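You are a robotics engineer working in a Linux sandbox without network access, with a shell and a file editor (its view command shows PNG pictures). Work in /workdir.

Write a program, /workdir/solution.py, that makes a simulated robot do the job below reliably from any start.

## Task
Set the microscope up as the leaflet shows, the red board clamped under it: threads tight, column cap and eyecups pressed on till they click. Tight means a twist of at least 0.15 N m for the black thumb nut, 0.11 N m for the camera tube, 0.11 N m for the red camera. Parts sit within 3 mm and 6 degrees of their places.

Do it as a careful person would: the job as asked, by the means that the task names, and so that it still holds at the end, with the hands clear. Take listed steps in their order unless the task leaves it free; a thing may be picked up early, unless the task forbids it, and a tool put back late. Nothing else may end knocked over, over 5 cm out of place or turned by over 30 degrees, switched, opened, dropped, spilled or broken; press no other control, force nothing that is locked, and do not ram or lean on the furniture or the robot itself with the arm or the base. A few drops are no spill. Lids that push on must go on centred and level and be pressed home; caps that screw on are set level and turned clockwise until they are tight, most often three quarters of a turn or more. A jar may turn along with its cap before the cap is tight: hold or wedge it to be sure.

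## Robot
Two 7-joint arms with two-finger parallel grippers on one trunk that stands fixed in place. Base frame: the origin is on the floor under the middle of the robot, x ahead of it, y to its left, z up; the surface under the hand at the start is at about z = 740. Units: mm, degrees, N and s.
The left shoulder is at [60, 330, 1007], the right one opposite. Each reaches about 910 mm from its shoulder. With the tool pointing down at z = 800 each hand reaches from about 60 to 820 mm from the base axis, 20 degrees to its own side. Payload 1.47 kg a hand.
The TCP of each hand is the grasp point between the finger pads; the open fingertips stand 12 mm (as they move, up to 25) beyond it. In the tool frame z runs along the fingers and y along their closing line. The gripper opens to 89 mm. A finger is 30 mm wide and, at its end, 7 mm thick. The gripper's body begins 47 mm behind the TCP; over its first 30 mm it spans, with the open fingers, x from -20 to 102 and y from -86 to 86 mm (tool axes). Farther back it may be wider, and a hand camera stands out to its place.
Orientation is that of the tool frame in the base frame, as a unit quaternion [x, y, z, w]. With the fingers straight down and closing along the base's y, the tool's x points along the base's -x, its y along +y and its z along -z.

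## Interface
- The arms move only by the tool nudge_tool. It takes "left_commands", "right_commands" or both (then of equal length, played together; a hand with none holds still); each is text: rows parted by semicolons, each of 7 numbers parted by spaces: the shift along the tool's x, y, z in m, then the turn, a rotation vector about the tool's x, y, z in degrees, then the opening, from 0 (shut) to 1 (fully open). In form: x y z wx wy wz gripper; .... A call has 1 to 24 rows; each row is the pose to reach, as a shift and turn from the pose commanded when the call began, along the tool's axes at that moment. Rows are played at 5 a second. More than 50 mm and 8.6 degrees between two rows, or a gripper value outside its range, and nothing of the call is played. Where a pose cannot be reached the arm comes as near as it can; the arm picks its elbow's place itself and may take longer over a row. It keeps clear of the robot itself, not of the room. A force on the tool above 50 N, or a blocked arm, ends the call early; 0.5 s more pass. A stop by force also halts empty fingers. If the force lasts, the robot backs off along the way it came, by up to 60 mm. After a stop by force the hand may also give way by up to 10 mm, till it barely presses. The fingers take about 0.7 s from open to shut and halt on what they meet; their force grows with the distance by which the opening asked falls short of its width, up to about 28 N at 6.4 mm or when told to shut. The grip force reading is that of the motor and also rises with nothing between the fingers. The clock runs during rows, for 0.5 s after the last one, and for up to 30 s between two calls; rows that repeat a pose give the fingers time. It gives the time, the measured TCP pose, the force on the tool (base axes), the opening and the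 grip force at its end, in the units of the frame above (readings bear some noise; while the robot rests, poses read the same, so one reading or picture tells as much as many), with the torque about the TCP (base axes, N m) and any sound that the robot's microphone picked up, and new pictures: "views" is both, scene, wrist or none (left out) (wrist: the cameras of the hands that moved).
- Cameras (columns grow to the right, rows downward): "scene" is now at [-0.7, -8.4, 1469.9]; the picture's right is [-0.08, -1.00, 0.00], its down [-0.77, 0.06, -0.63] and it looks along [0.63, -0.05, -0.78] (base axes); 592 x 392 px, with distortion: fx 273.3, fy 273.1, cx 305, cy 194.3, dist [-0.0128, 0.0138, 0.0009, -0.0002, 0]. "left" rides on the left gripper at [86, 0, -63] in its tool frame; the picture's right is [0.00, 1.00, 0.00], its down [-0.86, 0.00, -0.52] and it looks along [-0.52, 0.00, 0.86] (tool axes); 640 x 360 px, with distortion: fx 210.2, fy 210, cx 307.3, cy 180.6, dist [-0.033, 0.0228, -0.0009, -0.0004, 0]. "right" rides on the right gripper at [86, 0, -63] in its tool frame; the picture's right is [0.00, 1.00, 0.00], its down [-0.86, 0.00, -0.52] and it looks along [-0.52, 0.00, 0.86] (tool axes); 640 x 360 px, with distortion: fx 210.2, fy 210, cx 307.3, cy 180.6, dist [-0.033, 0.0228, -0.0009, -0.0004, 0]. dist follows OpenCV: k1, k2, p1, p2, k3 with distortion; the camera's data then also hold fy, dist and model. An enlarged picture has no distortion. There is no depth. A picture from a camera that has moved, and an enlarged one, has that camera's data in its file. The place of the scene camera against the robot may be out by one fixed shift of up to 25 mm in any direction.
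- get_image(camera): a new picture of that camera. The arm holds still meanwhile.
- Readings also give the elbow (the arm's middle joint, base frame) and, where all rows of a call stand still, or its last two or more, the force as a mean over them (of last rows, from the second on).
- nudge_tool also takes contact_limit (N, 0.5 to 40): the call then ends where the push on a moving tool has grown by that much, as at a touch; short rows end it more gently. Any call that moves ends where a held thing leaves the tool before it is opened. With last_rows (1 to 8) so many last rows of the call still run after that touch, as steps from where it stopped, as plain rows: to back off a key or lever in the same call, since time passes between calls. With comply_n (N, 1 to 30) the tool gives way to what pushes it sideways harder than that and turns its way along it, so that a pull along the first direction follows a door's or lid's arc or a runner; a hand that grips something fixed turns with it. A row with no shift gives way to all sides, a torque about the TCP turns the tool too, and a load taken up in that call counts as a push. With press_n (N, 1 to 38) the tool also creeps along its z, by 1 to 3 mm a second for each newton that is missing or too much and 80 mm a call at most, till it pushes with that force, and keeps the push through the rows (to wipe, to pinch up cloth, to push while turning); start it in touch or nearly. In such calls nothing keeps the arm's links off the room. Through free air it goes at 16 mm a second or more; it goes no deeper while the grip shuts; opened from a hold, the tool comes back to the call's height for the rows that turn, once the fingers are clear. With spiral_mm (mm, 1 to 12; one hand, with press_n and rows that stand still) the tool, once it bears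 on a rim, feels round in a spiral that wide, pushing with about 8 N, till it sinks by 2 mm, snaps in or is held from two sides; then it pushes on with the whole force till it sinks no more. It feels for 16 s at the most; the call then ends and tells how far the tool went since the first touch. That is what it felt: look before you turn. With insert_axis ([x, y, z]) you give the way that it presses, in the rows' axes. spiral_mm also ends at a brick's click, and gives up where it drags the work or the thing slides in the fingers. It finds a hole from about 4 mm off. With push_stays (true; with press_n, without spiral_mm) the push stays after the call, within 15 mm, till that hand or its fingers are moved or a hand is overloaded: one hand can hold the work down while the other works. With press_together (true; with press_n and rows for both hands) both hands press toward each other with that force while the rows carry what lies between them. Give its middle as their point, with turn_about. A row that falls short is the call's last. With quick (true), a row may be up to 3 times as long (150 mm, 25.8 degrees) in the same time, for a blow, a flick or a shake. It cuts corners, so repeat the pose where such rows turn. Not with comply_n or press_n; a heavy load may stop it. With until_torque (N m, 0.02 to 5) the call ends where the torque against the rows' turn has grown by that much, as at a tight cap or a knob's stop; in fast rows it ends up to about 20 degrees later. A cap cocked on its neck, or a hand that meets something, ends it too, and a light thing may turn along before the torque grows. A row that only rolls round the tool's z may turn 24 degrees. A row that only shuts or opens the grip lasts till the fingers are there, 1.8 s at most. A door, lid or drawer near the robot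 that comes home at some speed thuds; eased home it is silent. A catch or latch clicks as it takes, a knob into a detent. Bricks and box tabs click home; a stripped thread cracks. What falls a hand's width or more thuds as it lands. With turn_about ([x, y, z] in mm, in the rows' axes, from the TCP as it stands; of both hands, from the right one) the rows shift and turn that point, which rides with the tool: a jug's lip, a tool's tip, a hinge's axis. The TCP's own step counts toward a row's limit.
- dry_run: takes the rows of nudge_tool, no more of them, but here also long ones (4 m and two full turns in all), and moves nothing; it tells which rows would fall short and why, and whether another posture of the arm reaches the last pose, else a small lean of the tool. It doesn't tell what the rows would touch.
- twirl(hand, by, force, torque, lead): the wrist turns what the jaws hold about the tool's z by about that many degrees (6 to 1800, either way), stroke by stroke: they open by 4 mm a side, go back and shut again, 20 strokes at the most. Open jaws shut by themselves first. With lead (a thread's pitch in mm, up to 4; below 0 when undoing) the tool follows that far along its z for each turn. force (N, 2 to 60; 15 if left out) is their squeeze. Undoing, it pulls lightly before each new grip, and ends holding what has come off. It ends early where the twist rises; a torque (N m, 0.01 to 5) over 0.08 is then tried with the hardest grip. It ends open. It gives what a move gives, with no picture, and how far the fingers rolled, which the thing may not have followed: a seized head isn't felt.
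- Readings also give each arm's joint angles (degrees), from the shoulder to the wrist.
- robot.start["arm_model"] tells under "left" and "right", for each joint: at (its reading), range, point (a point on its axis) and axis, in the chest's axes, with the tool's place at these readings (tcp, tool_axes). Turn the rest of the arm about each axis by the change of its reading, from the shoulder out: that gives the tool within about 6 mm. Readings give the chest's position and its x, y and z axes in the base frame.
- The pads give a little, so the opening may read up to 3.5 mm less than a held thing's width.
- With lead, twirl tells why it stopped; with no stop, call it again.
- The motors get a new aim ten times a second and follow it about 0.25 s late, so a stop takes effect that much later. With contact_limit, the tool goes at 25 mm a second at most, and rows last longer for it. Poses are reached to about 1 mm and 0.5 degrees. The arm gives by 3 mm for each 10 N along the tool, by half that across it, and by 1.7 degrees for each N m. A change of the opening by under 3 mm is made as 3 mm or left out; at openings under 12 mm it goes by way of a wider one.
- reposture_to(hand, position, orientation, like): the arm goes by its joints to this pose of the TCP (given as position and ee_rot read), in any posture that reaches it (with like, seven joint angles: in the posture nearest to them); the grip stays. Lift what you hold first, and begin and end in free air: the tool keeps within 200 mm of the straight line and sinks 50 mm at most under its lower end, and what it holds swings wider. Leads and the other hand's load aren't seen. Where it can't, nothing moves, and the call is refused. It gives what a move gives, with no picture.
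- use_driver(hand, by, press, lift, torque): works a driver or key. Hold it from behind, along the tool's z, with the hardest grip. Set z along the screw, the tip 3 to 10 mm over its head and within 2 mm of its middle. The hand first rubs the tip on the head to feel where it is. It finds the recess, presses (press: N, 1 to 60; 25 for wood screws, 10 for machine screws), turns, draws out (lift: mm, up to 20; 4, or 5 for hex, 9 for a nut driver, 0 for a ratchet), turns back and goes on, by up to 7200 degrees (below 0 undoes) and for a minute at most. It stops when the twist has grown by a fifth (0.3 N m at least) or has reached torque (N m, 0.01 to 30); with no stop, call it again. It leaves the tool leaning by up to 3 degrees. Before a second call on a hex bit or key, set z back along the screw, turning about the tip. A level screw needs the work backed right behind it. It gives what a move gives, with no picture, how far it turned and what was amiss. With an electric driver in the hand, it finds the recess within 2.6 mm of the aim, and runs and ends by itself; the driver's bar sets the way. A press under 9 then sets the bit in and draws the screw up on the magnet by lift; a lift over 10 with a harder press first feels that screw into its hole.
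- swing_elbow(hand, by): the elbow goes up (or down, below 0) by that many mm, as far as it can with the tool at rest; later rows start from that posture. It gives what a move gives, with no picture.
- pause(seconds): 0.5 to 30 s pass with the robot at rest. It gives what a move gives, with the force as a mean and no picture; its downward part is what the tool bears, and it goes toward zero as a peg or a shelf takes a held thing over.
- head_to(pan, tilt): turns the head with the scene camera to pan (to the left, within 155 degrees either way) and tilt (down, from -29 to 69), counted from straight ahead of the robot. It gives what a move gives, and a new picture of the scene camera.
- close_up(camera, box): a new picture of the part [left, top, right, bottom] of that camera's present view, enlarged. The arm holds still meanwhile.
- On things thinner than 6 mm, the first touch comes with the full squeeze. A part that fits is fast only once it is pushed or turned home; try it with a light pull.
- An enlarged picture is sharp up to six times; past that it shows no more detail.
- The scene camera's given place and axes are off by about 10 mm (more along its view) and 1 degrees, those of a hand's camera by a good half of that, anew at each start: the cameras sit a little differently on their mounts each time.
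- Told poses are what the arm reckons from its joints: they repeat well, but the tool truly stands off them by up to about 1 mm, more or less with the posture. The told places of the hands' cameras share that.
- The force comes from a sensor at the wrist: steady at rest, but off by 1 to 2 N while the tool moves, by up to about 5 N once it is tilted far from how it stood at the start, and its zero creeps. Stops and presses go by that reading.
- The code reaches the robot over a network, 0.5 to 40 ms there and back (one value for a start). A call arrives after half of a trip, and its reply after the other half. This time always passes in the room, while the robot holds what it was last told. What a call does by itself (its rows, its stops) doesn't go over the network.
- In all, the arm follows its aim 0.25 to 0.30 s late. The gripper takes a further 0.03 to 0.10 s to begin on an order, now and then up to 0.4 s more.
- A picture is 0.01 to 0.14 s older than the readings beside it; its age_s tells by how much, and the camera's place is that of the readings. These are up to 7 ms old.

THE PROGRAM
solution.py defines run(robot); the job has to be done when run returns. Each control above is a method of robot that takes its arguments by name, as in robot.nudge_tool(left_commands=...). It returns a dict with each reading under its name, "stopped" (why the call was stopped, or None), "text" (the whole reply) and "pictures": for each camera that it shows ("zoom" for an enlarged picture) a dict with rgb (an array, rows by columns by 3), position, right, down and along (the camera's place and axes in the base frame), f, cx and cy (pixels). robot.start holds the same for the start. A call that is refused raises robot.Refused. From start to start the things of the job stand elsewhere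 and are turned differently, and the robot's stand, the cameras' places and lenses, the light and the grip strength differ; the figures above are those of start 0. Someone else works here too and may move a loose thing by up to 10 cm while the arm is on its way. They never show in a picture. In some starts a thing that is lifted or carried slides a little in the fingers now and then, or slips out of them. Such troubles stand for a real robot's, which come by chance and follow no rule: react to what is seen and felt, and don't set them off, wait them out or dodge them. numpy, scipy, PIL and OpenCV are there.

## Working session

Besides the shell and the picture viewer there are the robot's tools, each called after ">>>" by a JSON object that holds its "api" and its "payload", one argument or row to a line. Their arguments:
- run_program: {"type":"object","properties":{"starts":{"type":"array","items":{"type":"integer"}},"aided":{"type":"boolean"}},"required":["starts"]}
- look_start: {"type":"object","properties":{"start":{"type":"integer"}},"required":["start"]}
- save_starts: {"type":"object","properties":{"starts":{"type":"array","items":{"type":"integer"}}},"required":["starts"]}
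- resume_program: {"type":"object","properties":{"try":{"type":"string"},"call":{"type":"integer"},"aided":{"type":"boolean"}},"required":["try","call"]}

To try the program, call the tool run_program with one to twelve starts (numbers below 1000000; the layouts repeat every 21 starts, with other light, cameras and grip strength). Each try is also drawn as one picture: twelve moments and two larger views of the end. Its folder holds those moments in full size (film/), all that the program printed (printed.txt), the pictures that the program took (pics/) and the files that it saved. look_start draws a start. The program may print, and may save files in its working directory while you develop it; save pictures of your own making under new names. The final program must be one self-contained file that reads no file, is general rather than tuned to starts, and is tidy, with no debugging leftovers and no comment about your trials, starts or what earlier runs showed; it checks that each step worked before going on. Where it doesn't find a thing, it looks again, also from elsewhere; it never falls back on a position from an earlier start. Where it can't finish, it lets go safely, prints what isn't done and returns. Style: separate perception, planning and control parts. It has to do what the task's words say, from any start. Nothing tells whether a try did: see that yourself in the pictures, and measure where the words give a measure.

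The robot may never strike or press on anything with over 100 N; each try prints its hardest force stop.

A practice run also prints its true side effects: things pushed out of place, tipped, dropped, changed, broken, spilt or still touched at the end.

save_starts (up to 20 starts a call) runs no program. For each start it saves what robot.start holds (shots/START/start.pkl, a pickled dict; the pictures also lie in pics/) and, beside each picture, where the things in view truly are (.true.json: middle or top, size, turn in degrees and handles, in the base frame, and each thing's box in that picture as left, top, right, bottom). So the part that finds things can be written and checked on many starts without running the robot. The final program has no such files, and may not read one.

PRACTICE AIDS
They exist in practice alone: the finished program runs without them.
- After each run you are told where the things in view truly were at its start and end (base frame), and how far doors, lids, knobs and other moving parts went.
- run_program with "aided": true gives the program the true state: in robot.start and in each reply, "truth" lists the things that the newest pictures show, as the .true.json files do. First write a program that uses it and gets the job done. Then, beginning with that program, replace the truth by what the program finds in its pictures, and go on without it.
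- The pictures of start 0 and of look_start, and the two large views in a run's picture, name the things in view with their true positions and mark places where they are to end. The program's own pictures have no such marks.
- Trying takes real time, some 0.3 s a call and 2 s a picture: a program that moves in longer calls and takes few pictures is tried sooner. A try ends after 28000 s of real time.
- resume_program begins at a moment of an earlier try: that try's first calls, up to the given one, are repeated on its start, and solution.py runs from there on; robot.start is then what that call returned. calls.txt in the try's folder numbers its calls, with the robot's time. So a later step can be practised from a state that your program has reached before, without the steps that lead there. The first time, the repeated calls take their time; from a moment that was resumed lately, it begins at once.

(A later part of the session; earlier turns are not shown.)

```bash
cd /workdir; wc -l src/* dev/*.py dev/*.sh; cat src/10_geometry.py src/20_parts.py
```

```text
   286 src/10_geometry.py
   174 src/20_parts.py
   232 src/30_views.py
   354 src/40_search.py
   117 src/45_scene.py
   480 src/50_plan.py
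   100 src/60_control.py
   244 src/70_job.py
    11 dev/build.py
    13 dev/c1.py
     7 dev/c2.py
    11 dev/c3.py
    30 dev/c4.py
    13 dev/c5.py
    38 dev/d1.py
     9 dev/d2.py
     9 dev/e1.py
    21 dev/e2.py
    47 dev/e3.py
    24 dev/e4.py
    28 dev/e5.py
    21 dev/e6.py
    27 dev/e7.py
    12 dev/ed.py
    23 dev/f1.py
     6 dev/g1.py
   126 dev/harness.py
    22 dev/lib.py
     8 dev/m1.py
    19 dev/m2.py
    19 dev/m3.py
    12 dev/m4.py
    29 dev/m5.py
    17 dev/m6.py
    70 dev/mfit.py
    17 dev/mont.py
    16 dev/o1.py
    34 dev/p1.py
    32 dev/p2.py
    91 dev/pm.py
    31 dev/rp.py
    20 dev/sh.py
    11 dev/shm.py
     8 dev/show.py
     8 dev/sv.py
     6 dev/sv2.py
    17 dev/t.py
    10 dev/tr.py
    27 dev/why.py
    25 dev/x1.py
    99 dev/xcore.py
     3 dev/lc.sh
     4 dev/lg.sh
     2 dev/mk.sh
  3120 total
from copy import copy
from dataclasses import dataclass, field, replace
from functools import cached_property, lru_cache
from itertools import product

import cv2
import numpy as np
from scipy.spatial import ConvexHull, cKDTree
from scipy.spatial.transform import Rotation

# =====================================================================================
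# Geometry
# =====================================================================================

X, Y, Z = np.eye(3)


def unit(v):
    v = np.asarray(v, float)
    return v / np.maximum(np.linalg.norm(v, axis=-1, keepdims=True), 1e-9)


def pose(position=(0, 0, 0), rotation=None):
    matrix = np.eye(4)
    matrix[:3, 3] = position
    if rotation is not None:
        matrix[:3, :3] = rotation
    return matrix


def shift(x=0.0, y=0.0, z=0.0):
    return pose((x, y, z))


def turn(axis, degrees):
    return pose(rotation=Rotation.from_rotvec(unit(axis) * degrees, degrees=True).as_matrix())


def inverse(frame):
    return pose(-frame[:3, :3].T @ frame[:3, 3], frame[:3, :3].T)


def carry(frame, points):
    """The points, given in the frame, in the axes that the frame is given in."""
    return np.asarray(points, float) @ frame[:3, :3].T + frame[:3, 3]


def twist_of(frame):
    """Shift (mm) and rotation vector (degrees) of a frame."""
    return np.r_[frame[:3, 3], Rotation.from_matrix(frame[:3, :3]).as_rotvec(degrees=True)]


def frame_of(twist):
    return pose(twist[:3], Rotation.from_rotvec(twist[3:], degrees=True).as_matrix())


def gap(first, second):
    """Distance and angle between two frames."""
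    twist = twist_of(inverse(first) @ second)
    return np.linalg.norm(twist[:3]), np.linalg.norm(twist[3:])


def angle_between(a, b):
    return np.degrees(np.arccos(np.clip(unit(a) @ unit(b), -1, 1)))


def heading(vector):
    return np.degrees(np.arctan2(vector[1], vector[0]))


def moved(frame, offset):
    """The frame shifted along the base's axes."""
    return pose(offset) @ frame


def blend(first, second, share):
    return first @ frame_of(twist_of(inverse(first) @ second) * share)


def aligned(frame, direction):
    """The frame turned the shortest way so that its z points along the direction."""
    axis = np.cross(frame[:3, 2], direction) + 1e-6 * frame[:3, 1]
    swing = turn(axis, angle_between(frame[:3, 2], direction))
    return pose(frame[:3, 3], swing[:3, :3] @ frame[:3, :3])


def inside(outline, points):
    """How far each point lies inside the convex outline, seen from above."""
    sides = ConvexHull(outline[:, :2]).equations
    return -(points[..., :2] @ sides[:, :2].T + sides[:, 2]).max(axis=-1)


@dataclass
class Solid:
    """A prism along its z whose section is a rectangle with round corners."""
    paint: str
    half: tuple
    low: float
    high: float
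    corner: float = 0.0
    fillet: float = 0.0
    bore: float = 0.0
    flare: float = 0.0
    frame: np.ndarray = field(default_factory=pose)
    round_bore: bool = False
    crisp: bool = True

    def outline(self, half, corner, spacing):
        """Points and outward normals all round a section."""
        points, normals = [], []
        for quarter in range(4):
            out, side = turn(Z, 90 * quarter)[:3, :2].T
            reach, width = half[quarter % 2], half[1 - quarter % 2] - corner
            count = int(round(2 * width / spacing))
            for along in (np.arange(count) + 0.5) / max(count, 1) * 2 - 1:
                points.append(out * reach + side * width * along)
                normals.append(out)
            count = int(round(corner * np.pi / 2 / spacing))
            for angle in (np.arange(count) + 0.5) / max(count, 1) * np.pi / 2:
                normals.append(out * np.cos(angle) + side * np.sin(angle))
                points.append(out * (reach - corner) + side * width + corner * normals[-1])
        return np.reshape(points, (-1, 3)), np.reshape(normals, (-1, 3))

    def edges(self, spacing):
        """Rows of point, normals of the two faces that meet there, and radius of the edge."""
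        rows = []
        for level, up, grown in ((self.low, -1, 0.0), (self.high, 1, self.flare)):
            half = np.add(self.half, grown)
            for point, out in zip(*self.outline(half, max(self.corner + grown, 0), spacing)):
                inset = point + Z * level - self.fillet * (out + up * Z)
                rows.append([*inset, *out, *(up * Z), self.fillet])
            if self.bore:
                bore = self.bore + grown
                for point, out in zip(*self.outline((bore, bore), bore * self.round_bore, spacing)):
                    rows.append([*(point + Z * level), *-out, *(up * Z), 0.0])
        count = int(round((self.high - self.low - 2 * self.fillet) / spacing))
        for sx, sy, step in product((1, -1), (1, -1), range(count)):
            share = (step + 0.5) / count
            level = self.low + self.fillet + share * (self.high - self.low - 2 * self.fillet)
            x, y = np.subtract(self.half, self.corner) * (sx, sy)
            rows.append([x, y, level, *(sx * X), *(sy * Y), self.corner + self.flare * share])
        return self.placed(np.reshape(rows, (-1, 10)), 2)

    def skin(self, spacing):
        """Rows of point and outward normal, spread evenly over the surface."""
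        rows = []
        count = int(round((self.high - self.low) / spacing))
        for share in (np.arange(count) + 0.5) / max(count, 1):
            level, grown = Z * (self.low + share * (self.high - self.low)), self.flare * share
            points, out = self.outline(np.add(self.half, grown), max(self.corner + grown, 0), spacing)
            rows.append(np.c_[points + level, out])
            if self.bore:
                bore = self.bore + grown
                points, out = self.outline((bore, bore), bore * self.round_bore, spacing)
                rows.append(np.c_[points + level, -out])
        for level, up, grown in ((self.low, -1, 0.0), (self.high, 1, self.flare)):
            counts = [max(1, int(round(2 * (h + grown) / spacing))) for h in self.half]
            axes = [((np.arange(n) + 0.5) / n * 2 - 1) * (h + grown) for n, h in zip(counts, self.half)]
            rows.append([[x, y, level, 0, 0, up] for x, y in product(*axes)])
        return self.placed(np.vstack(rows), 1)

    def corners(self):
        """Points whose convex hull is that of the solid."""
        ways = unit([(np.cos(angle), np.sin(angle), 0) for angle in np.radians(np.arange(7.5, 360, 15))])
        middles = np.sign(ways) * (*np.subtract(self.half, self.corner), 0)
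        if not self.corner:
            ways = np.sign(ways)
        rims = [middles + ways * (self.corner + grown) + Z * level
                for level, grown in ((self.low, 0), (self.high, self.flare))]
        return carry(self.frame, np.unique(np.vstack(rims), axis=0))

    def placed(self, rows, directions):
        rows[:, :3] = carry(self.frame, rows[:, :3])
        for k in range(3, 3 + 3 * directions, 3):
            rows[:, k:k + 3] = rows[:, k:k + 3] @ self.frame[:3, :3].T
        return rows


def block(paint, length, width, low, high, x=0.0, y=0.0, frame=None, **more):
    frame = shift(x, y) if frame is None else frame
    return Solid(paint, (length / 2, width / 2), low, high, frame=frame, **more)


def drum(paint, diameter, low, high, **more):
    return block(paint, diameter, diameter, low, high, corner=diameter / 2, round_bore=True, **more)


class Shape:
    """A union of solids, with its distance field, its edges and its surface."""

    def __init__(self, solids, spacing=3.0):
        self.solids, self.spacing = solids, spacing
        into = np.array([inverse(s.frame @ shift(z=(s.low + s.high) / 2)) for s in solids], np.float32)
        self.axes, self.origins = into[:, :3, :3].transpose(1, 0, 2), into[:, :3, 3].T
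        self.sizes = np.array([(*s.half, (s.high - s.low) / 2, s.corner, s.fillet, s.bore, s.flare, s.round_bore)
                               for s in solids], np.float32).T

    def distance(self, points):
        """Signed distance of each point from the surface."""
        points = np.asarray(points, np.float32)
        x, y, z = (points @ self.axes[k].T + self.origins[k] for k in range(3))
        half_x, half_y, half_z, corner, fillet, bore, flare, round_bore = self.sizes
        grown = flare * np.clip(z / (2 * half_z) + 0.5, 0, 1)
        x, y = np.abs(x), np.abs(y)
        wall = self.beyond(x - half_x + corner, y - half_y + corner) - corner - grown
        outer = self.beyond(wall + fillet, np.abs(z) - half_z + fillet) - fillet
        hole = bore + grown - np.where(round_bore, np.sqrt(x * x + y * y), np.maximum(x, y))
        return np.where(bore > 0, np.maximum(outer, hole), outer).min(axis=-1)

    @staticmethod
    def beyond(a, b):
        return np.sqrt(np.maximum(a, 0) ** 2 + np.maximum(b, 0) ** 2) + np.minimum(np.maximum(a, b), 0)

    @cached_property
    def edges(self):
        return np.vstack([s.edges(self.spacing) for s in self.solids if s.crisp])

    @cached_property
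    def edge_paints(self):
        return np.concatenate([np.full(len(s.edges(self.spacing)), s.paint) for s in self.solids if s.crisp])

    @cached_property
    def skin(self):
        """Points, normals and paints of the outer surface."""
        rows = [s.skin(self.spacing) for s in self.solids]
        paints = np.repeat([s.paint for s in self.solids], [len(r) for r in rows])
        points, normals = np.hsplit(np.vstack(rows), 2)
        outer = (self.distance(points + 0.4 * normals) > 0.2) & (self.distance(points) < 1.0)
        return points[outer], normals[outer], paints[outer]

    @cached_property
    def centre(self):
        return (self.skin[0].min(axis=0) + self.skin[0].max(axis=0)) / 2

    @cached_property
    def radius(self):
        return np.linalg.norm(self.skin[0] - self.centre, axis=1).max() + self.spacing / 2

    @cached_property
    def hull(self):
        points = np.vstack([solid.corners() for solid in self.solids])
        return points[ConvexHull(points).vertices]

    def stable_ups(self):
        """The directions, in its own frame, that point up when it lies on a face of its hull."""
        grid = np.random.default_rng(0).uniform(self.hull.min(axis=0), self.hull.max(axis=0), (20000, 3))
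        middle = grid[self.distance(grid) < 0].mean(axis=0)
        hull = ConvexHull(self.hull, qhull_options='QJ')
        for corners, out in zip(self.hull[hull.simplices], hull.equations[:, :3]):
            spans = np.cross(corners - middle, np.roll(corners, 1, axis=0) - middle) @ out
            if spans.min() * spans.max() >= 0 and abs(spans.sum()) > 20:
                yield -out

    def hides(self, points, eye):
        """Which of the points the shape hides from the eye, all in its own frame."""
        rays = unit(eye - points)
        nearest = np.einsum('ij,ij->i', self.centre - points, rays)
        miss = np.linalg.norm(points + rays * nearest[:, None] - self.centre, axis=1)
        end = np.minimum(nearest + self.radius, np.linalg.norm(eye - points, axis=1))
        way = np.maximum(nearest - self.radius, 0.5)
        hidden = np.zeros(len(points), bool)
        going = np.flatnonzero((miss < self.radius) & (way < end))
        while len(going):
            room = self.distance(points[going] + rays[going] * way[going, None])
            hidden[going] = room < 0
            way[going] += np.maximum(room, 0.8 + 0.06 * way[going].clip(max=30))
            going = going[(room >= 0) & (way[going] < end[going])]
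        return hidden


@dataclass(eq=False)
class Body:
    """A shape at a place."""
    shape: Shape
    frame: np.ndarray

    @property
    def centre(self):
        return carry(self.frame, self.shape.centre)

    def distance(self, points):
        return self.shape.distance(carry(inverse(self.frame), points))

    def hides(self, points, eye):
        into = inverse(self.frame)
        return self.shape.hides(carry(into, points), carry(into, eye))
# =====================================================================================
# The things: shapes in mm, each with its origin under its axis and x toward the column
# =====================================================================================

TABLE = 740.0
TOPS = TABLE + np.array([0, 6, 13, 20])
SIDES = (1, -1)
CORNERS = list(product(SIDES, SIDES))

DECK, COLUMN_X, COLUMN_TOP, SOCKET_Y, STUD_Y = 20.0, 97.0, 216.0, 96.0, 44.0
PORT = shift(17.4, 0, 62)
MOUTHS = [shift(-46.7, 31 * side, 81.7) @ turn(Y, -30) for side in SIDES]

BASE = Shape([
    block('pale', 190, 240, 3.5, DECK, x=35, corner=16),
    block('pale', 48, 48, DECK, 27, x=COLUMN_X),
    block('pale', 42, 42, 27, 30, x=COLUMN_X),
    block('metal', 26, 26, 30, COLUMN_TOP, x=COLUMN_X, fillet=1),
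    *(solid for a, b in CORNERS for solid in (
        block('dark', 3, 16, DECK, 24.7, x=29 * a, y=56.5 * b),
        block('dark', 16, 3, DECK, 24.7, x=18.5 * a, y=67 * b),
        block('dark', 3.4, 25, DECK, 35.7, x=14.7 * b, y=SOCKET_Y * a),
        block('dark', 25, 3.4, DECK, 35.7, y=SOCKET_Y * a + 14.7 * b)))], spacing=4)
HOLDER = Shape([
    block('blue', 52, 128, 0, 14, fillet=0.8),
    *(drum('metal', 6, 14, 35, y=STUD_Y * a, fillet=1) for a in SIDES),
    *(block('blue', 2, 9, 14, 20.3, x=9.5 * a, y=56 * b) for a, b in CORNERS)])
BOARD = Shape([
    block('red', 34, 62, 0, 1.8, corner=3),
    block('dark', 14, 14, 1.8, 3.2, y=13),
    block('metal', 22, 22, 1.8, 4, y=-9, corner=1.5)], spacing=2)
CLAMP = Shape([
    block('metal', 16, 34, 0, 8, fillet=0.8, bore=4, round_bore=True),
    drum('dark', 8, 1, 7, crisp=False)], spacing=2)
NUT = Shape([drum('dark', 17, 0, 3.8, bore=3.2), drum('dark', 24, 3.8, 13, bore=3.2, fillet=0.8)], spacing=2)
SLEEVE = Shape([block('dark', 38, 38, 0, 110, bore=15.6, fillet=0.4)])
ARM = Shape([
    block('pale', 52, 52, 0, 60, bore=15.2, fillet=0.6),
    block('pale', 38, 40.5, 9, 31, x=-45, fillet=0.6),
    drum('dark', 74, 12.4, 31, x=-COLUMN_X, bore=27.4, fillet=0.6),
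    *(drum('dark', 34, 26.7, 40.6, frame=shift(-41, 0, 16.4) @ turn(X, 90 * a), fillet=1.2) for a in SIDES),
    *(block('pale', 11, 3.8, 31, 39, x=-54.6, y=9.2 * a) for a in SIDES)])
CAP = Shape([block('dark', 34, 34, 0, 14), block('dark', 34, 34, 14, 16, flare=-2)], spacing=2)
ZOOM = Shape([
    drum('dark', 47.5, 0, 9.4, fillet=0.8),
    drum('pale', 54, 9.4, 49, fillet=3),
    drum('pale', 65.5, 49, 54, fillet=0.8),
    drum('dark', 56.4, 54, 86),
    block('pale', 46, 46, 86, 107.5, bore=18.8, fillet=0.3),
    block('red', 16, 9.4, 49, 53, x=38, fillet=0.5)])
HEAD = Shape([
    block('pale', 34, 34, 0, 19, fillet=1),
    block('pale', 61, 54, 19, 58, x=9, corner=6, fillet=6),
    block('pale', 31, 98, 22, 37, x=-27.3, corner=7, fillet=7),
    drum('dark', 30, -4, 0, frame=PORT),
    drum('metal', 20, 0, 7, frame=PORT, fillet=1.2),
    *(drum('dark', 30, -24.4, 0, frame=mouth, bore=12.5) for mouth in MOUTHS),
    *(drum('pale', 34.4, -44.4, -24.4, frame=mouth, fillet=1) for mouth in MOUTHS)])
EYEPIECE = Shape([
    drum('metal', 23, 0, 20, fillet=1.2),
    drum('dark', 30, 20, 24.4),
    drum('pale', 30, 24.4, 26.4),
    drum('dark', 30, 26.4, 42, fillet=0.5),
    drum('dark', 24, 42, 47.8, fillet=1.4),
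    drum('glass', 17, 47.8, 48)], spacing=2)
EYECUP = Shape([drum('dark', 31, 0, 14, flare=2.5, bore=13)], spacing=2)
TUBE = Shape([drum('dark', 29, 0, 35, fillet=0.6), drum('metal', 20, 35, 41.5, fillet=1.2)], spacing=2)
CAMERA = Shape([drum('metal', 30, 0, 7.3), block('red', 46, 46, 7.3, 43, corner=3, fillet=3)])
LAMP = Shape([
    block('metal', 24, 24, 0, 38, corner=0.5),
    drum('dark', 6.6, 38, 75),
    drum('dark', 6.6, 0, 20, frame=shift(z=75) @ turn(Y, 45), crisp=False),
    drum('dark', 18, -10, 10, frame=shift(25, 0, 80) @ turn(Y, 124), fillet=2)], spacing=2)

TRAY = Shape([block('grey', 137, 290, 0, 6), *(drum('grey', 5, 6, 15, x=-34, y=y) for y in (63, 119))], spacing=4)
NEST = Shape([
    block('grey', 128, 108, 0, 6),
    block('dark', 36, 36, 6, 6.5, x=22, crisp=False),
    *(block('grey', 8.7, 35, 6, 23, frame=shift(22) @ turn(Z, side) @ shift(22)) for side in range(0, 360, 90))],
    spacing=4)
REST = Shape([block('grey', 190, 95, 0, 6), block('grey', 30, 77, 6, 19, x=-46)], spacing=4)
LEAFLET = Shape([
    block('print', 3, 414, 0, 315, frame=turn(Y, 19)),
    block('print', 120, 414, 0, 150, frame=turn(Y, 19) @ shift(61.5), crisp=False)], spacing=6)


@dataclass(eq=False)
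class Kind:
    name: str
    shape: Shape
    symmetry: int = 1
    loose: bool = True
    perches: tuple = (3,)
    tilts: tuple = (0,)
    reversible: bool = False

    ROUND = 24

    @property
    def turns(self):
        """The turns about z that leave it looking the same."""
        return [turn(Z, 360 * k / self.symmetry) for k in range(self.symmetry)]

    @cached_property
    def rests(self):
        """Its stable attitudes on a level top, upright first, as frames under its centre."""
        ups = [Z]
        for up in self.shape.stable_ups() if self.loose else ():
            alike = [carry(spin, up * (1, side, side)) for spin in self.turns for side in SIDES[:1 + self.reversible]]
            if min(angle_between(one, other) for one in alike for other in ups) > 20:
                ups.append(up)
        tipped = [inverse(aligned(pose(), up)) for up in ups]
        lowest = [carry(tip, self.shape.hull)[:, 2].min() if self.loose else 0.0 for tip in tipped]
        middle = self.shape.skin[0].mean(axis=0)
        return [shift(*-carry(tip, middle)[:2], -low) @ tip for tip, low in zip(tipped, lowest)]

    def righted(self, frame):
        """The same place: with z up if the thing is the same upside down, and with y level if it is round."""
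        if self.reversible and frame[2, 2] < 0:
            frame = frame @ pose(self.shape.centre) @ turn(X, 180) @ pose(-self.shape.centre)
        return frame @ turn(Z, heading(frame[2])) if self.symmetry == self.ROUND else frame

    def oddness(self, frame):
        """By how many degrees its tilt differs from the ways in which it mostly lies."""
        return np.abs(np.subtract(self.tilts, angle_between(frame[:3, 2], Z))).min()

    def nearest(self, frame, model):
        """The frame for the same place that is most like the model."""
        if self.reversible and frame[:3, 2] @ model[:3, 2] < 0:
            frame = frame @ pose(self.shape.centre) @ turn(X, 180) @ pose(-self.shape.centre)
        if self.symmetry == self.ROUND:
            return frame @ turn(Z, heading(model[:3, 0] @ frame[:3, :3]))
        return min((frame @ spin for spin in self.turns), key=lambda like: gap(like, model)[1])

    def apart(self, first, second):
        """Distance and angle between two of its places, whichever way it is turned."""
        distance = np.linalg.norm(carry(first, self.shape.centre) - carry(second, self.shape.centre))
        if self.symmetry == self.ROUND:
            return distance, angle_between(first[:3, 2], second[:3, 2])
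        return distance, min(gap(first @ spin, second)[1] for spin in self.turns)


class Thing(Body):
    def __init__(self, kind, frame):
        super().__init__(kind.shape, frame)
        self.kind = kind


KINDS = {kind.name: kind for kind in [
    Kind('base', BASE, loose=False), Kind('leaflet', LEAFLET, loose=False), Kind('tray', TRAY, loose=False),
    Kind('nest', NEST, loose=False), Kind('rest', REST, loose=False),
    Kind('holder', HOLDER, 2), Kind('board', BOARD, perches=(2, 13)), Kind('clamp', CLAMP, 2, perches=(2, 13), reversible=True),
    Kind('nut', NUT, Kind.ROUND),
    Kind('sleeve', SLEEVE, 4, reversible=True), Kind('arm', ARM), Kind('cap', CAP, 4), Kind('zoom', ZOOM), Kind('head', HEAD, tilts=(0, 34)),
    Kind('eyepiece', EYEPIECE, Kind.ROUND), Kind('eyecup', EYECUP, Kind.ROUND), Kind('tube', TUBE, Kind.ROUND, tilts=(0, 90)),
    Kind('camera', CAMERA, 4), Kind('lamp', LAMP)]}

HAND_CAMERA = shift(86.17, 0, -62.26) @ turn(Y, -31.13) @ turn(Z, 90)
WIDEST = 88.8


def fingertip(width):
    """How far the fingertips stand beyond the TCP at this opening."""
    return np.sqrt(55 ** 2 - (width / 2 - 8.93) ** 2) - 29.74


def finger_solids(width):
    solids = []
    for side in SIDES:
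        pad = shift(0, side * width / 2, fingertip(width)) @ turn(X, -90 * side)
        solids += [block('dark', 29.3, 38, 0, 1.95, frame=pad @ shift(y=20.1 * side), corner=3),
                   block('dark', 32, 40, 1.95, 6.9, frame=pad @ shift(y=20 * side), corner=3.9),
                   block('dark', 17.9, 36, 6.9, 11.7, frame=pad @ shift(y=25.4 * side), corner=4)]
    return solids
```

```bash
cd /workdir; cat src/30_views.py
```

```text
# =====================================================================================
# Perception: pictures, and the fit of a shape's edges to them
# =====================================================================================

class Camera:
    """A hand's camera. Its offset (base axes) and its mount correct the place that it is told to have."""

    SIZE = np.array([640, 360])

    def __init__(self, picture, tool):
        self.focal, self.middle = picture['f'], np.array([picture['cx'], picture['cy']])
        self.offset = (tool @ HAND_CAMERA)[:3, 3] - picture['position']
        self.mount, self.table_colour = pose(), None

    def box_round(self, points):
        """The part of its picture that shows these points of the tool's frame."""
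        local = carry(inverse(HAND_CAMERA @ self.mount), points)
        pixels = (self.middle + self.focal * local[:, :2] / np.maximum(local[:, 2:], 20)).clip(0, self.SIZE)
        half = np.clip((np.ptp(pixels, axis=0) / self.SIZE).max(), 1 / 6, 0.9) * self.SIZE / 2
        middle = ((pixels.min(axis=0) + pixels.max(axis=0)) / 2).clip(half, self.SIZE - half)
        return [*(middle - half), *(middle + half)]


@lru_cache(maxsize=50)
def fingers_at(width):
    return Shape(finger_solids(width), 2.0)


class View:
    """An enlarged picture from a hand whose fingers, at this opening, cover a part of it."""

    def __init__(self, picture, camera, width):
        self.rgb, self.camera, self.mount = picture['rgb'], camera, camera.mount
        self.focal, self.middle = picture['f'], np.array([picture['cx'], picture['cy']])
        axes = np.array([picture['right'], picture['down'], picture['along']], float).T
        self.told = pose(picture['position'] + camera.offset, Rotation.from_matrix(axes).as_matrix())
        self.tool = self.told @ inverse(HAND_CAMERA)
        self.size, self.cover = np.array(self.rgb.shape[1::-1]), [Body(fingers_at(width), self.tool)]

    def uncovered(self):
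        view = copy(self)
        view.cover = []
        return view

    @property
    def frame(self):
        return self.told @ self.mount

    @property
    def eye(self):
        return self.frame[:3, 3]

    def project(self, points):
        local = carry(inverse(self.frame), points)
        return self.middle + self.focal * local[..., :2] / np.maximum(local[..., 2:], 1.0)

    def rays(self, pixels):
        local = np.c_[(pixels - self.middle) / self.focal, np.ones(len(pixels))]
        return local @ self.frame[:3, :3].T

    def holds(self, pixels, border=2):
        return np.all((pixels >= border) & (pixels <= self.size - 1 - border), axis=-1)

    def pixel_size(self, point):
        return carry(inverse(self.frame), point)[..., 2] / self.focal

    @cached_property
    def slopes(self):
        tone = cv2.GaussianBlur(np.sqrt(self.rgb.astype(np.float32) + 6), (0, 0), 0.9)
        red, green, blue = cv2.split(tone)
        tone = cv2.merge([(red + green + blue) / 3, 0.8 * (red - blue), 0.8 * (red - green)])
        return [cv2.Sobel(tone, cv2.CV_32F, dx, 1 - dx, scale=1 / 8) for dx in (1, 0)]

    def steps_across(self, pixels, normals, reach):
        """Offset and strength of the colour step at each pixel along each normal, and the rise in brightness."""
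        offsets = np.arange(-reach - 1, reach + 2, dtype=np.float32)
        tangents = normals[:, ::-1] * (-1, 1)
        slopes = [0, 0]
        for side, axis in product((-1.5, 0, 1.5), (0, 1)):
            at = ((pixels + side * tangents)[:, None] + offsets[:, None] * normals[:, None]).astype(np.float32)
            slopes[axis] += cv2.remap(self.slopes[axis], at, None, cv2.INTER_LINEAR) / 3
        rise, along = (slopes[0] * d[:, :1, None] + slopes[1] * d[:, 1:, None] for d in (normals, tangents))
        across, along = np.linalg.norm(rise, axis=2), np.linalg.norm(along, axis=2)
        before, here, after = across[:, :-2], across[:, 1:-1], across[:, 2:]
        strength = np.where((here >= before) & (here > after), here - 1.5 * along[:, 1:-1], 0).clip(min=0)
        exact = offsets[1:-1] + 0.5 * (before - after) / np.minimum(before - 2 * here + after, -1e-6)
        return exact, strength, rise[:, 1:-1, 0]


def visible_edges(body, view, others=()):
    """Indices, places, tangents and outward normals of the edge points in view, and which are contours."""
    rows = body.shape.edges
    point, first, second, radius = rows[:, :3], rows[:, 3:6], rows[:, 6:9], rows[:, 9]
    sight = unit(carry(inverse(body.frame), view.eye) - point)
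    facing = np.array([np.sum(first * sight, axis=1), np.sum(second * sight, axis=1)])
    contour = facing[0] * facing[1] < 0
    crease = (facing.min(axis=0) > 0.15) & (radius < 1.6)
    mix = np.where(contour, np.abs(facing[::-1]), 1.0)
    out = unit(first * mix[0][:, None] + second * mix[1][:, None])
    tangent = np.cross(first, second)
    local = point + radius[:, None] * out
    keep = np.flatnonzero((contour | crease) & (np.abs(np.sum(tangent * sight, axis=1)) < 0.93))
    keep = keep[view.holds(view.project(carry(body.frame, local[keep])), 4)]
    clear = local + 0.5 * out
    keep = keep[body.shape.distance(clear[keep]) > 0.02]
    for other in (body, *others, *view.cover):
        keep = keep[~other.hides(carry(body.frame, clear[keep]), view.eye)]
    return keep, local[keep], tangent[keep], out[keep], contour[keep]


class EdgeMatch:
    """The colour steps of one view that lie near a body's visible edges."""

    FAINT, CLEAR = 0.035, 0.25

    def __init__(self, body, view, reach, others=()):
        self.body, self.view = body, view
        self.index, self.local, tangents, outward, self.contour = visible_edges(body, view, others)
        self.scale = view.pixel_size(body.centre)
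        if not len(self.local):
            return
        self.pixels, along, out = (view.project(carry(body.frame, self.local + 0.2 * way))
                                   for way in (0, tangents, outward))
        self.normals = unit(along - self.pixels)[:, ::-1] * (1, -1)
        self.normals[np.sum(self.normals * (out - self.pixels), axis=1) < 0] *= -1
        offsets, strength, rise = view.steps_across(self.pixels, self.normals, int(np.clip(reach / self.scale, 3, 60)))
        dark = (body.shape.edge_paints[self.index] == 'dark')[:, None]
        strength[dark & np.where(self.contour[:, None], rise < -0.15, np.abs(rise) > 0.6)] = 0
        best = np.argsort(-strength, axis=1)[:, :5]
        self.offsets, strength = (np.take_along_axis(a, best, 1) for a in (offsets, strength))
        self.trust = np.clip((strength - self.FAINT) / (self.CLEAR - self.FAINT), 0, 1) ** 0.5

    def misfit(self, tolerance):
        """Offset (pixels) of the likeliest step from each edge point as it now projects, and its weight."""
        went = np.einsum('ij,ij->i', self.view.project(carry(self.body.frame, self.local)) - self.pixels, self.normals)
        offsets = self.offsets - went[:, None]
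        weights = self.trust * np.exp(-0.5 * (offsets / max(tolerance / self.scale, 0.7)) ** 2)
        best = weights.argmax(axis=1)[:, None]
        return np.take_along_axis(offsets, best, 1)[:, 0], np.take_along_axis(weights, best, 1)[:, 0]

    def agreement(self, went, tolerance):
        """How many edge points would lie on steps, for each row of distances (pixels) that they might go."""
        misses = (self.offsets - went[..., None]).astype(np.float32) / np.float32(max(tolerance / self.scale, 0.7))
        return (self.trust * np.exp(-0.5 * misses ** 2)).max(axis=2).sum(axis=1)

    def leverage(self, frame):
        """Pixels that each edge point moves for a unit twist of the body about the frame."""
        camera = self.view.frame
        points = carry(self.body.frame, self.local)
        seen = carry(inverse(camera), points)
        lean = -np.einsum('ij,ij->i', self.normals, seen[:, :2]) / seen[:, 2]
        pull = np.c_[self.normals, lean] * self.view.focal / seen[:, 2:] @ camera[:3, :3].T @ frame[:3, :3]
        return np.c_[pull, np.radians(np.cross(carry(inverse(frame), points), pull))]


COARSE_TO_FINE = ((6.0, 2.5), (3.0, 1.2), (1.6, 0.6), (1.0, 0.3))


class Unknown:
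    """A frame that a fit may change: it is expected to stay within a spread (mm, degrees) about a pivot."""

    def __init__(self, spread, pivot):
        self.weight, self.pivot, self.went = 1 / np.square(spread), pivot, np.zeros(6)


class FreeBody(Unknown):
    def __init__(self, bodies, spread, pivot=None):
        super().__init__(spread, pose(bodies[0].centre) if pivot is None else pivot)
        self.bodies = bodies

    def leverage(self, match):
        return match.leverage(self.pivot) * (match.body in self.bodies)

    def move(self, twist):
        for body in self.bodies:
            body.frame = self.pivot @ frame_of(twist) @ inverse(self.pivot) @ body.frame
        self.pivot = moved(self.pivot, self.pivot[:3, :3] @ twist[:3])


class FreeMount(Unknown):
    def __init__(self, mount):
        super().__init__((5, 5, 5, 0.4, 0.4, 0.4), mount)
        self.went = twist_of(mount)

    def leverage(self, match):
        return -match.leverage(match.view.frame) * (match.view.mount is self.pivot)

    def move(self, twist):
        self.pivot[:] = self.pivot @ frame_of(twist)


def edge_matches(sightings, reach, others):
    shown = list({body: None for body, _ in sightings}) + list(others)
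    matches = [EdgeMatch(body, view, reach, [other for other in shown if other is not body]) for body, view in sightings]
    return [match for match in matches if len(match.local)]


def fit_edges(sightings, unknowns, others=(), stages=COARSE_TO_FINE):
    """Changes the unknowns till the edges of each (body, view) lie on colour steps; gives the share that do."""
    weight = np.concatenate([unknown.weight for unknown in unknowns])
    support = []
    for reach, tolerance in stages:
        matches = edge_matches(sightings, reach, others)
        for _ in range(3):
            normal, support = np.diag(weight), []
            pull = -weight * np.concatenate([unknown.went for unknown in unknowns])
            for match in matches:
                offsets, trust = match.misfit(tolerance)
                leverage = np.hstack([unknown.leverage(match) for unknown in unknowns])
                weighted = leverage.T * trust / (4 * max(tolerance / match.scale, 1) ** 2)
                normal, pull = normal + weighted @ leverage, pull + weighted @ offsets
                support += list(trust)
            for unknown, twist in zip(unknowns, np.linalg.solve(normal, pull).reshape(-1, 6)):
                unknown.move(twist)
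                unknown.went += twist
    return np.sum(support) / max(len(support), 20)


def scout_edges(bodies, views, spread, others, pivot=None):
    """Like fit_edges for bodies that move as one, but first tries many places, so as not to take a wrong edge."""
    sightings, free = list(product(bodies, views)), FreeBody(bodies, spread, pivot)
    matches, chance = edge_matches(sightings, 3 * max(spread[:3]), others), np.random.default_rng(0)
    best = np.zeros((1, 6))
    for share, tolerance, count in ((1, 1.0, 700), (0.35, 0.7, 14), (0.15, 0.5, 10), (0.07, 0.35, 6)):
        tries = np.r_[best, best.repeat(count, axis=0) + chance.normal(size=(len(best) * count, 6)) * share * spread]
        score = sum(match.agreement(tries @ free.leverage(match).T, tolerance) for match in matches)
        best = tries[np.argsort(-(score + 1) * (1 - 0.01 * np.square(tries) @ free.weight))[:30]]
    free.move(best[0])
    free.went += best[0]
    return fit_edges(sightings, [free], others, COARSE_TO_FINE[2:] + COARSE_TO_FINE[3:])
```

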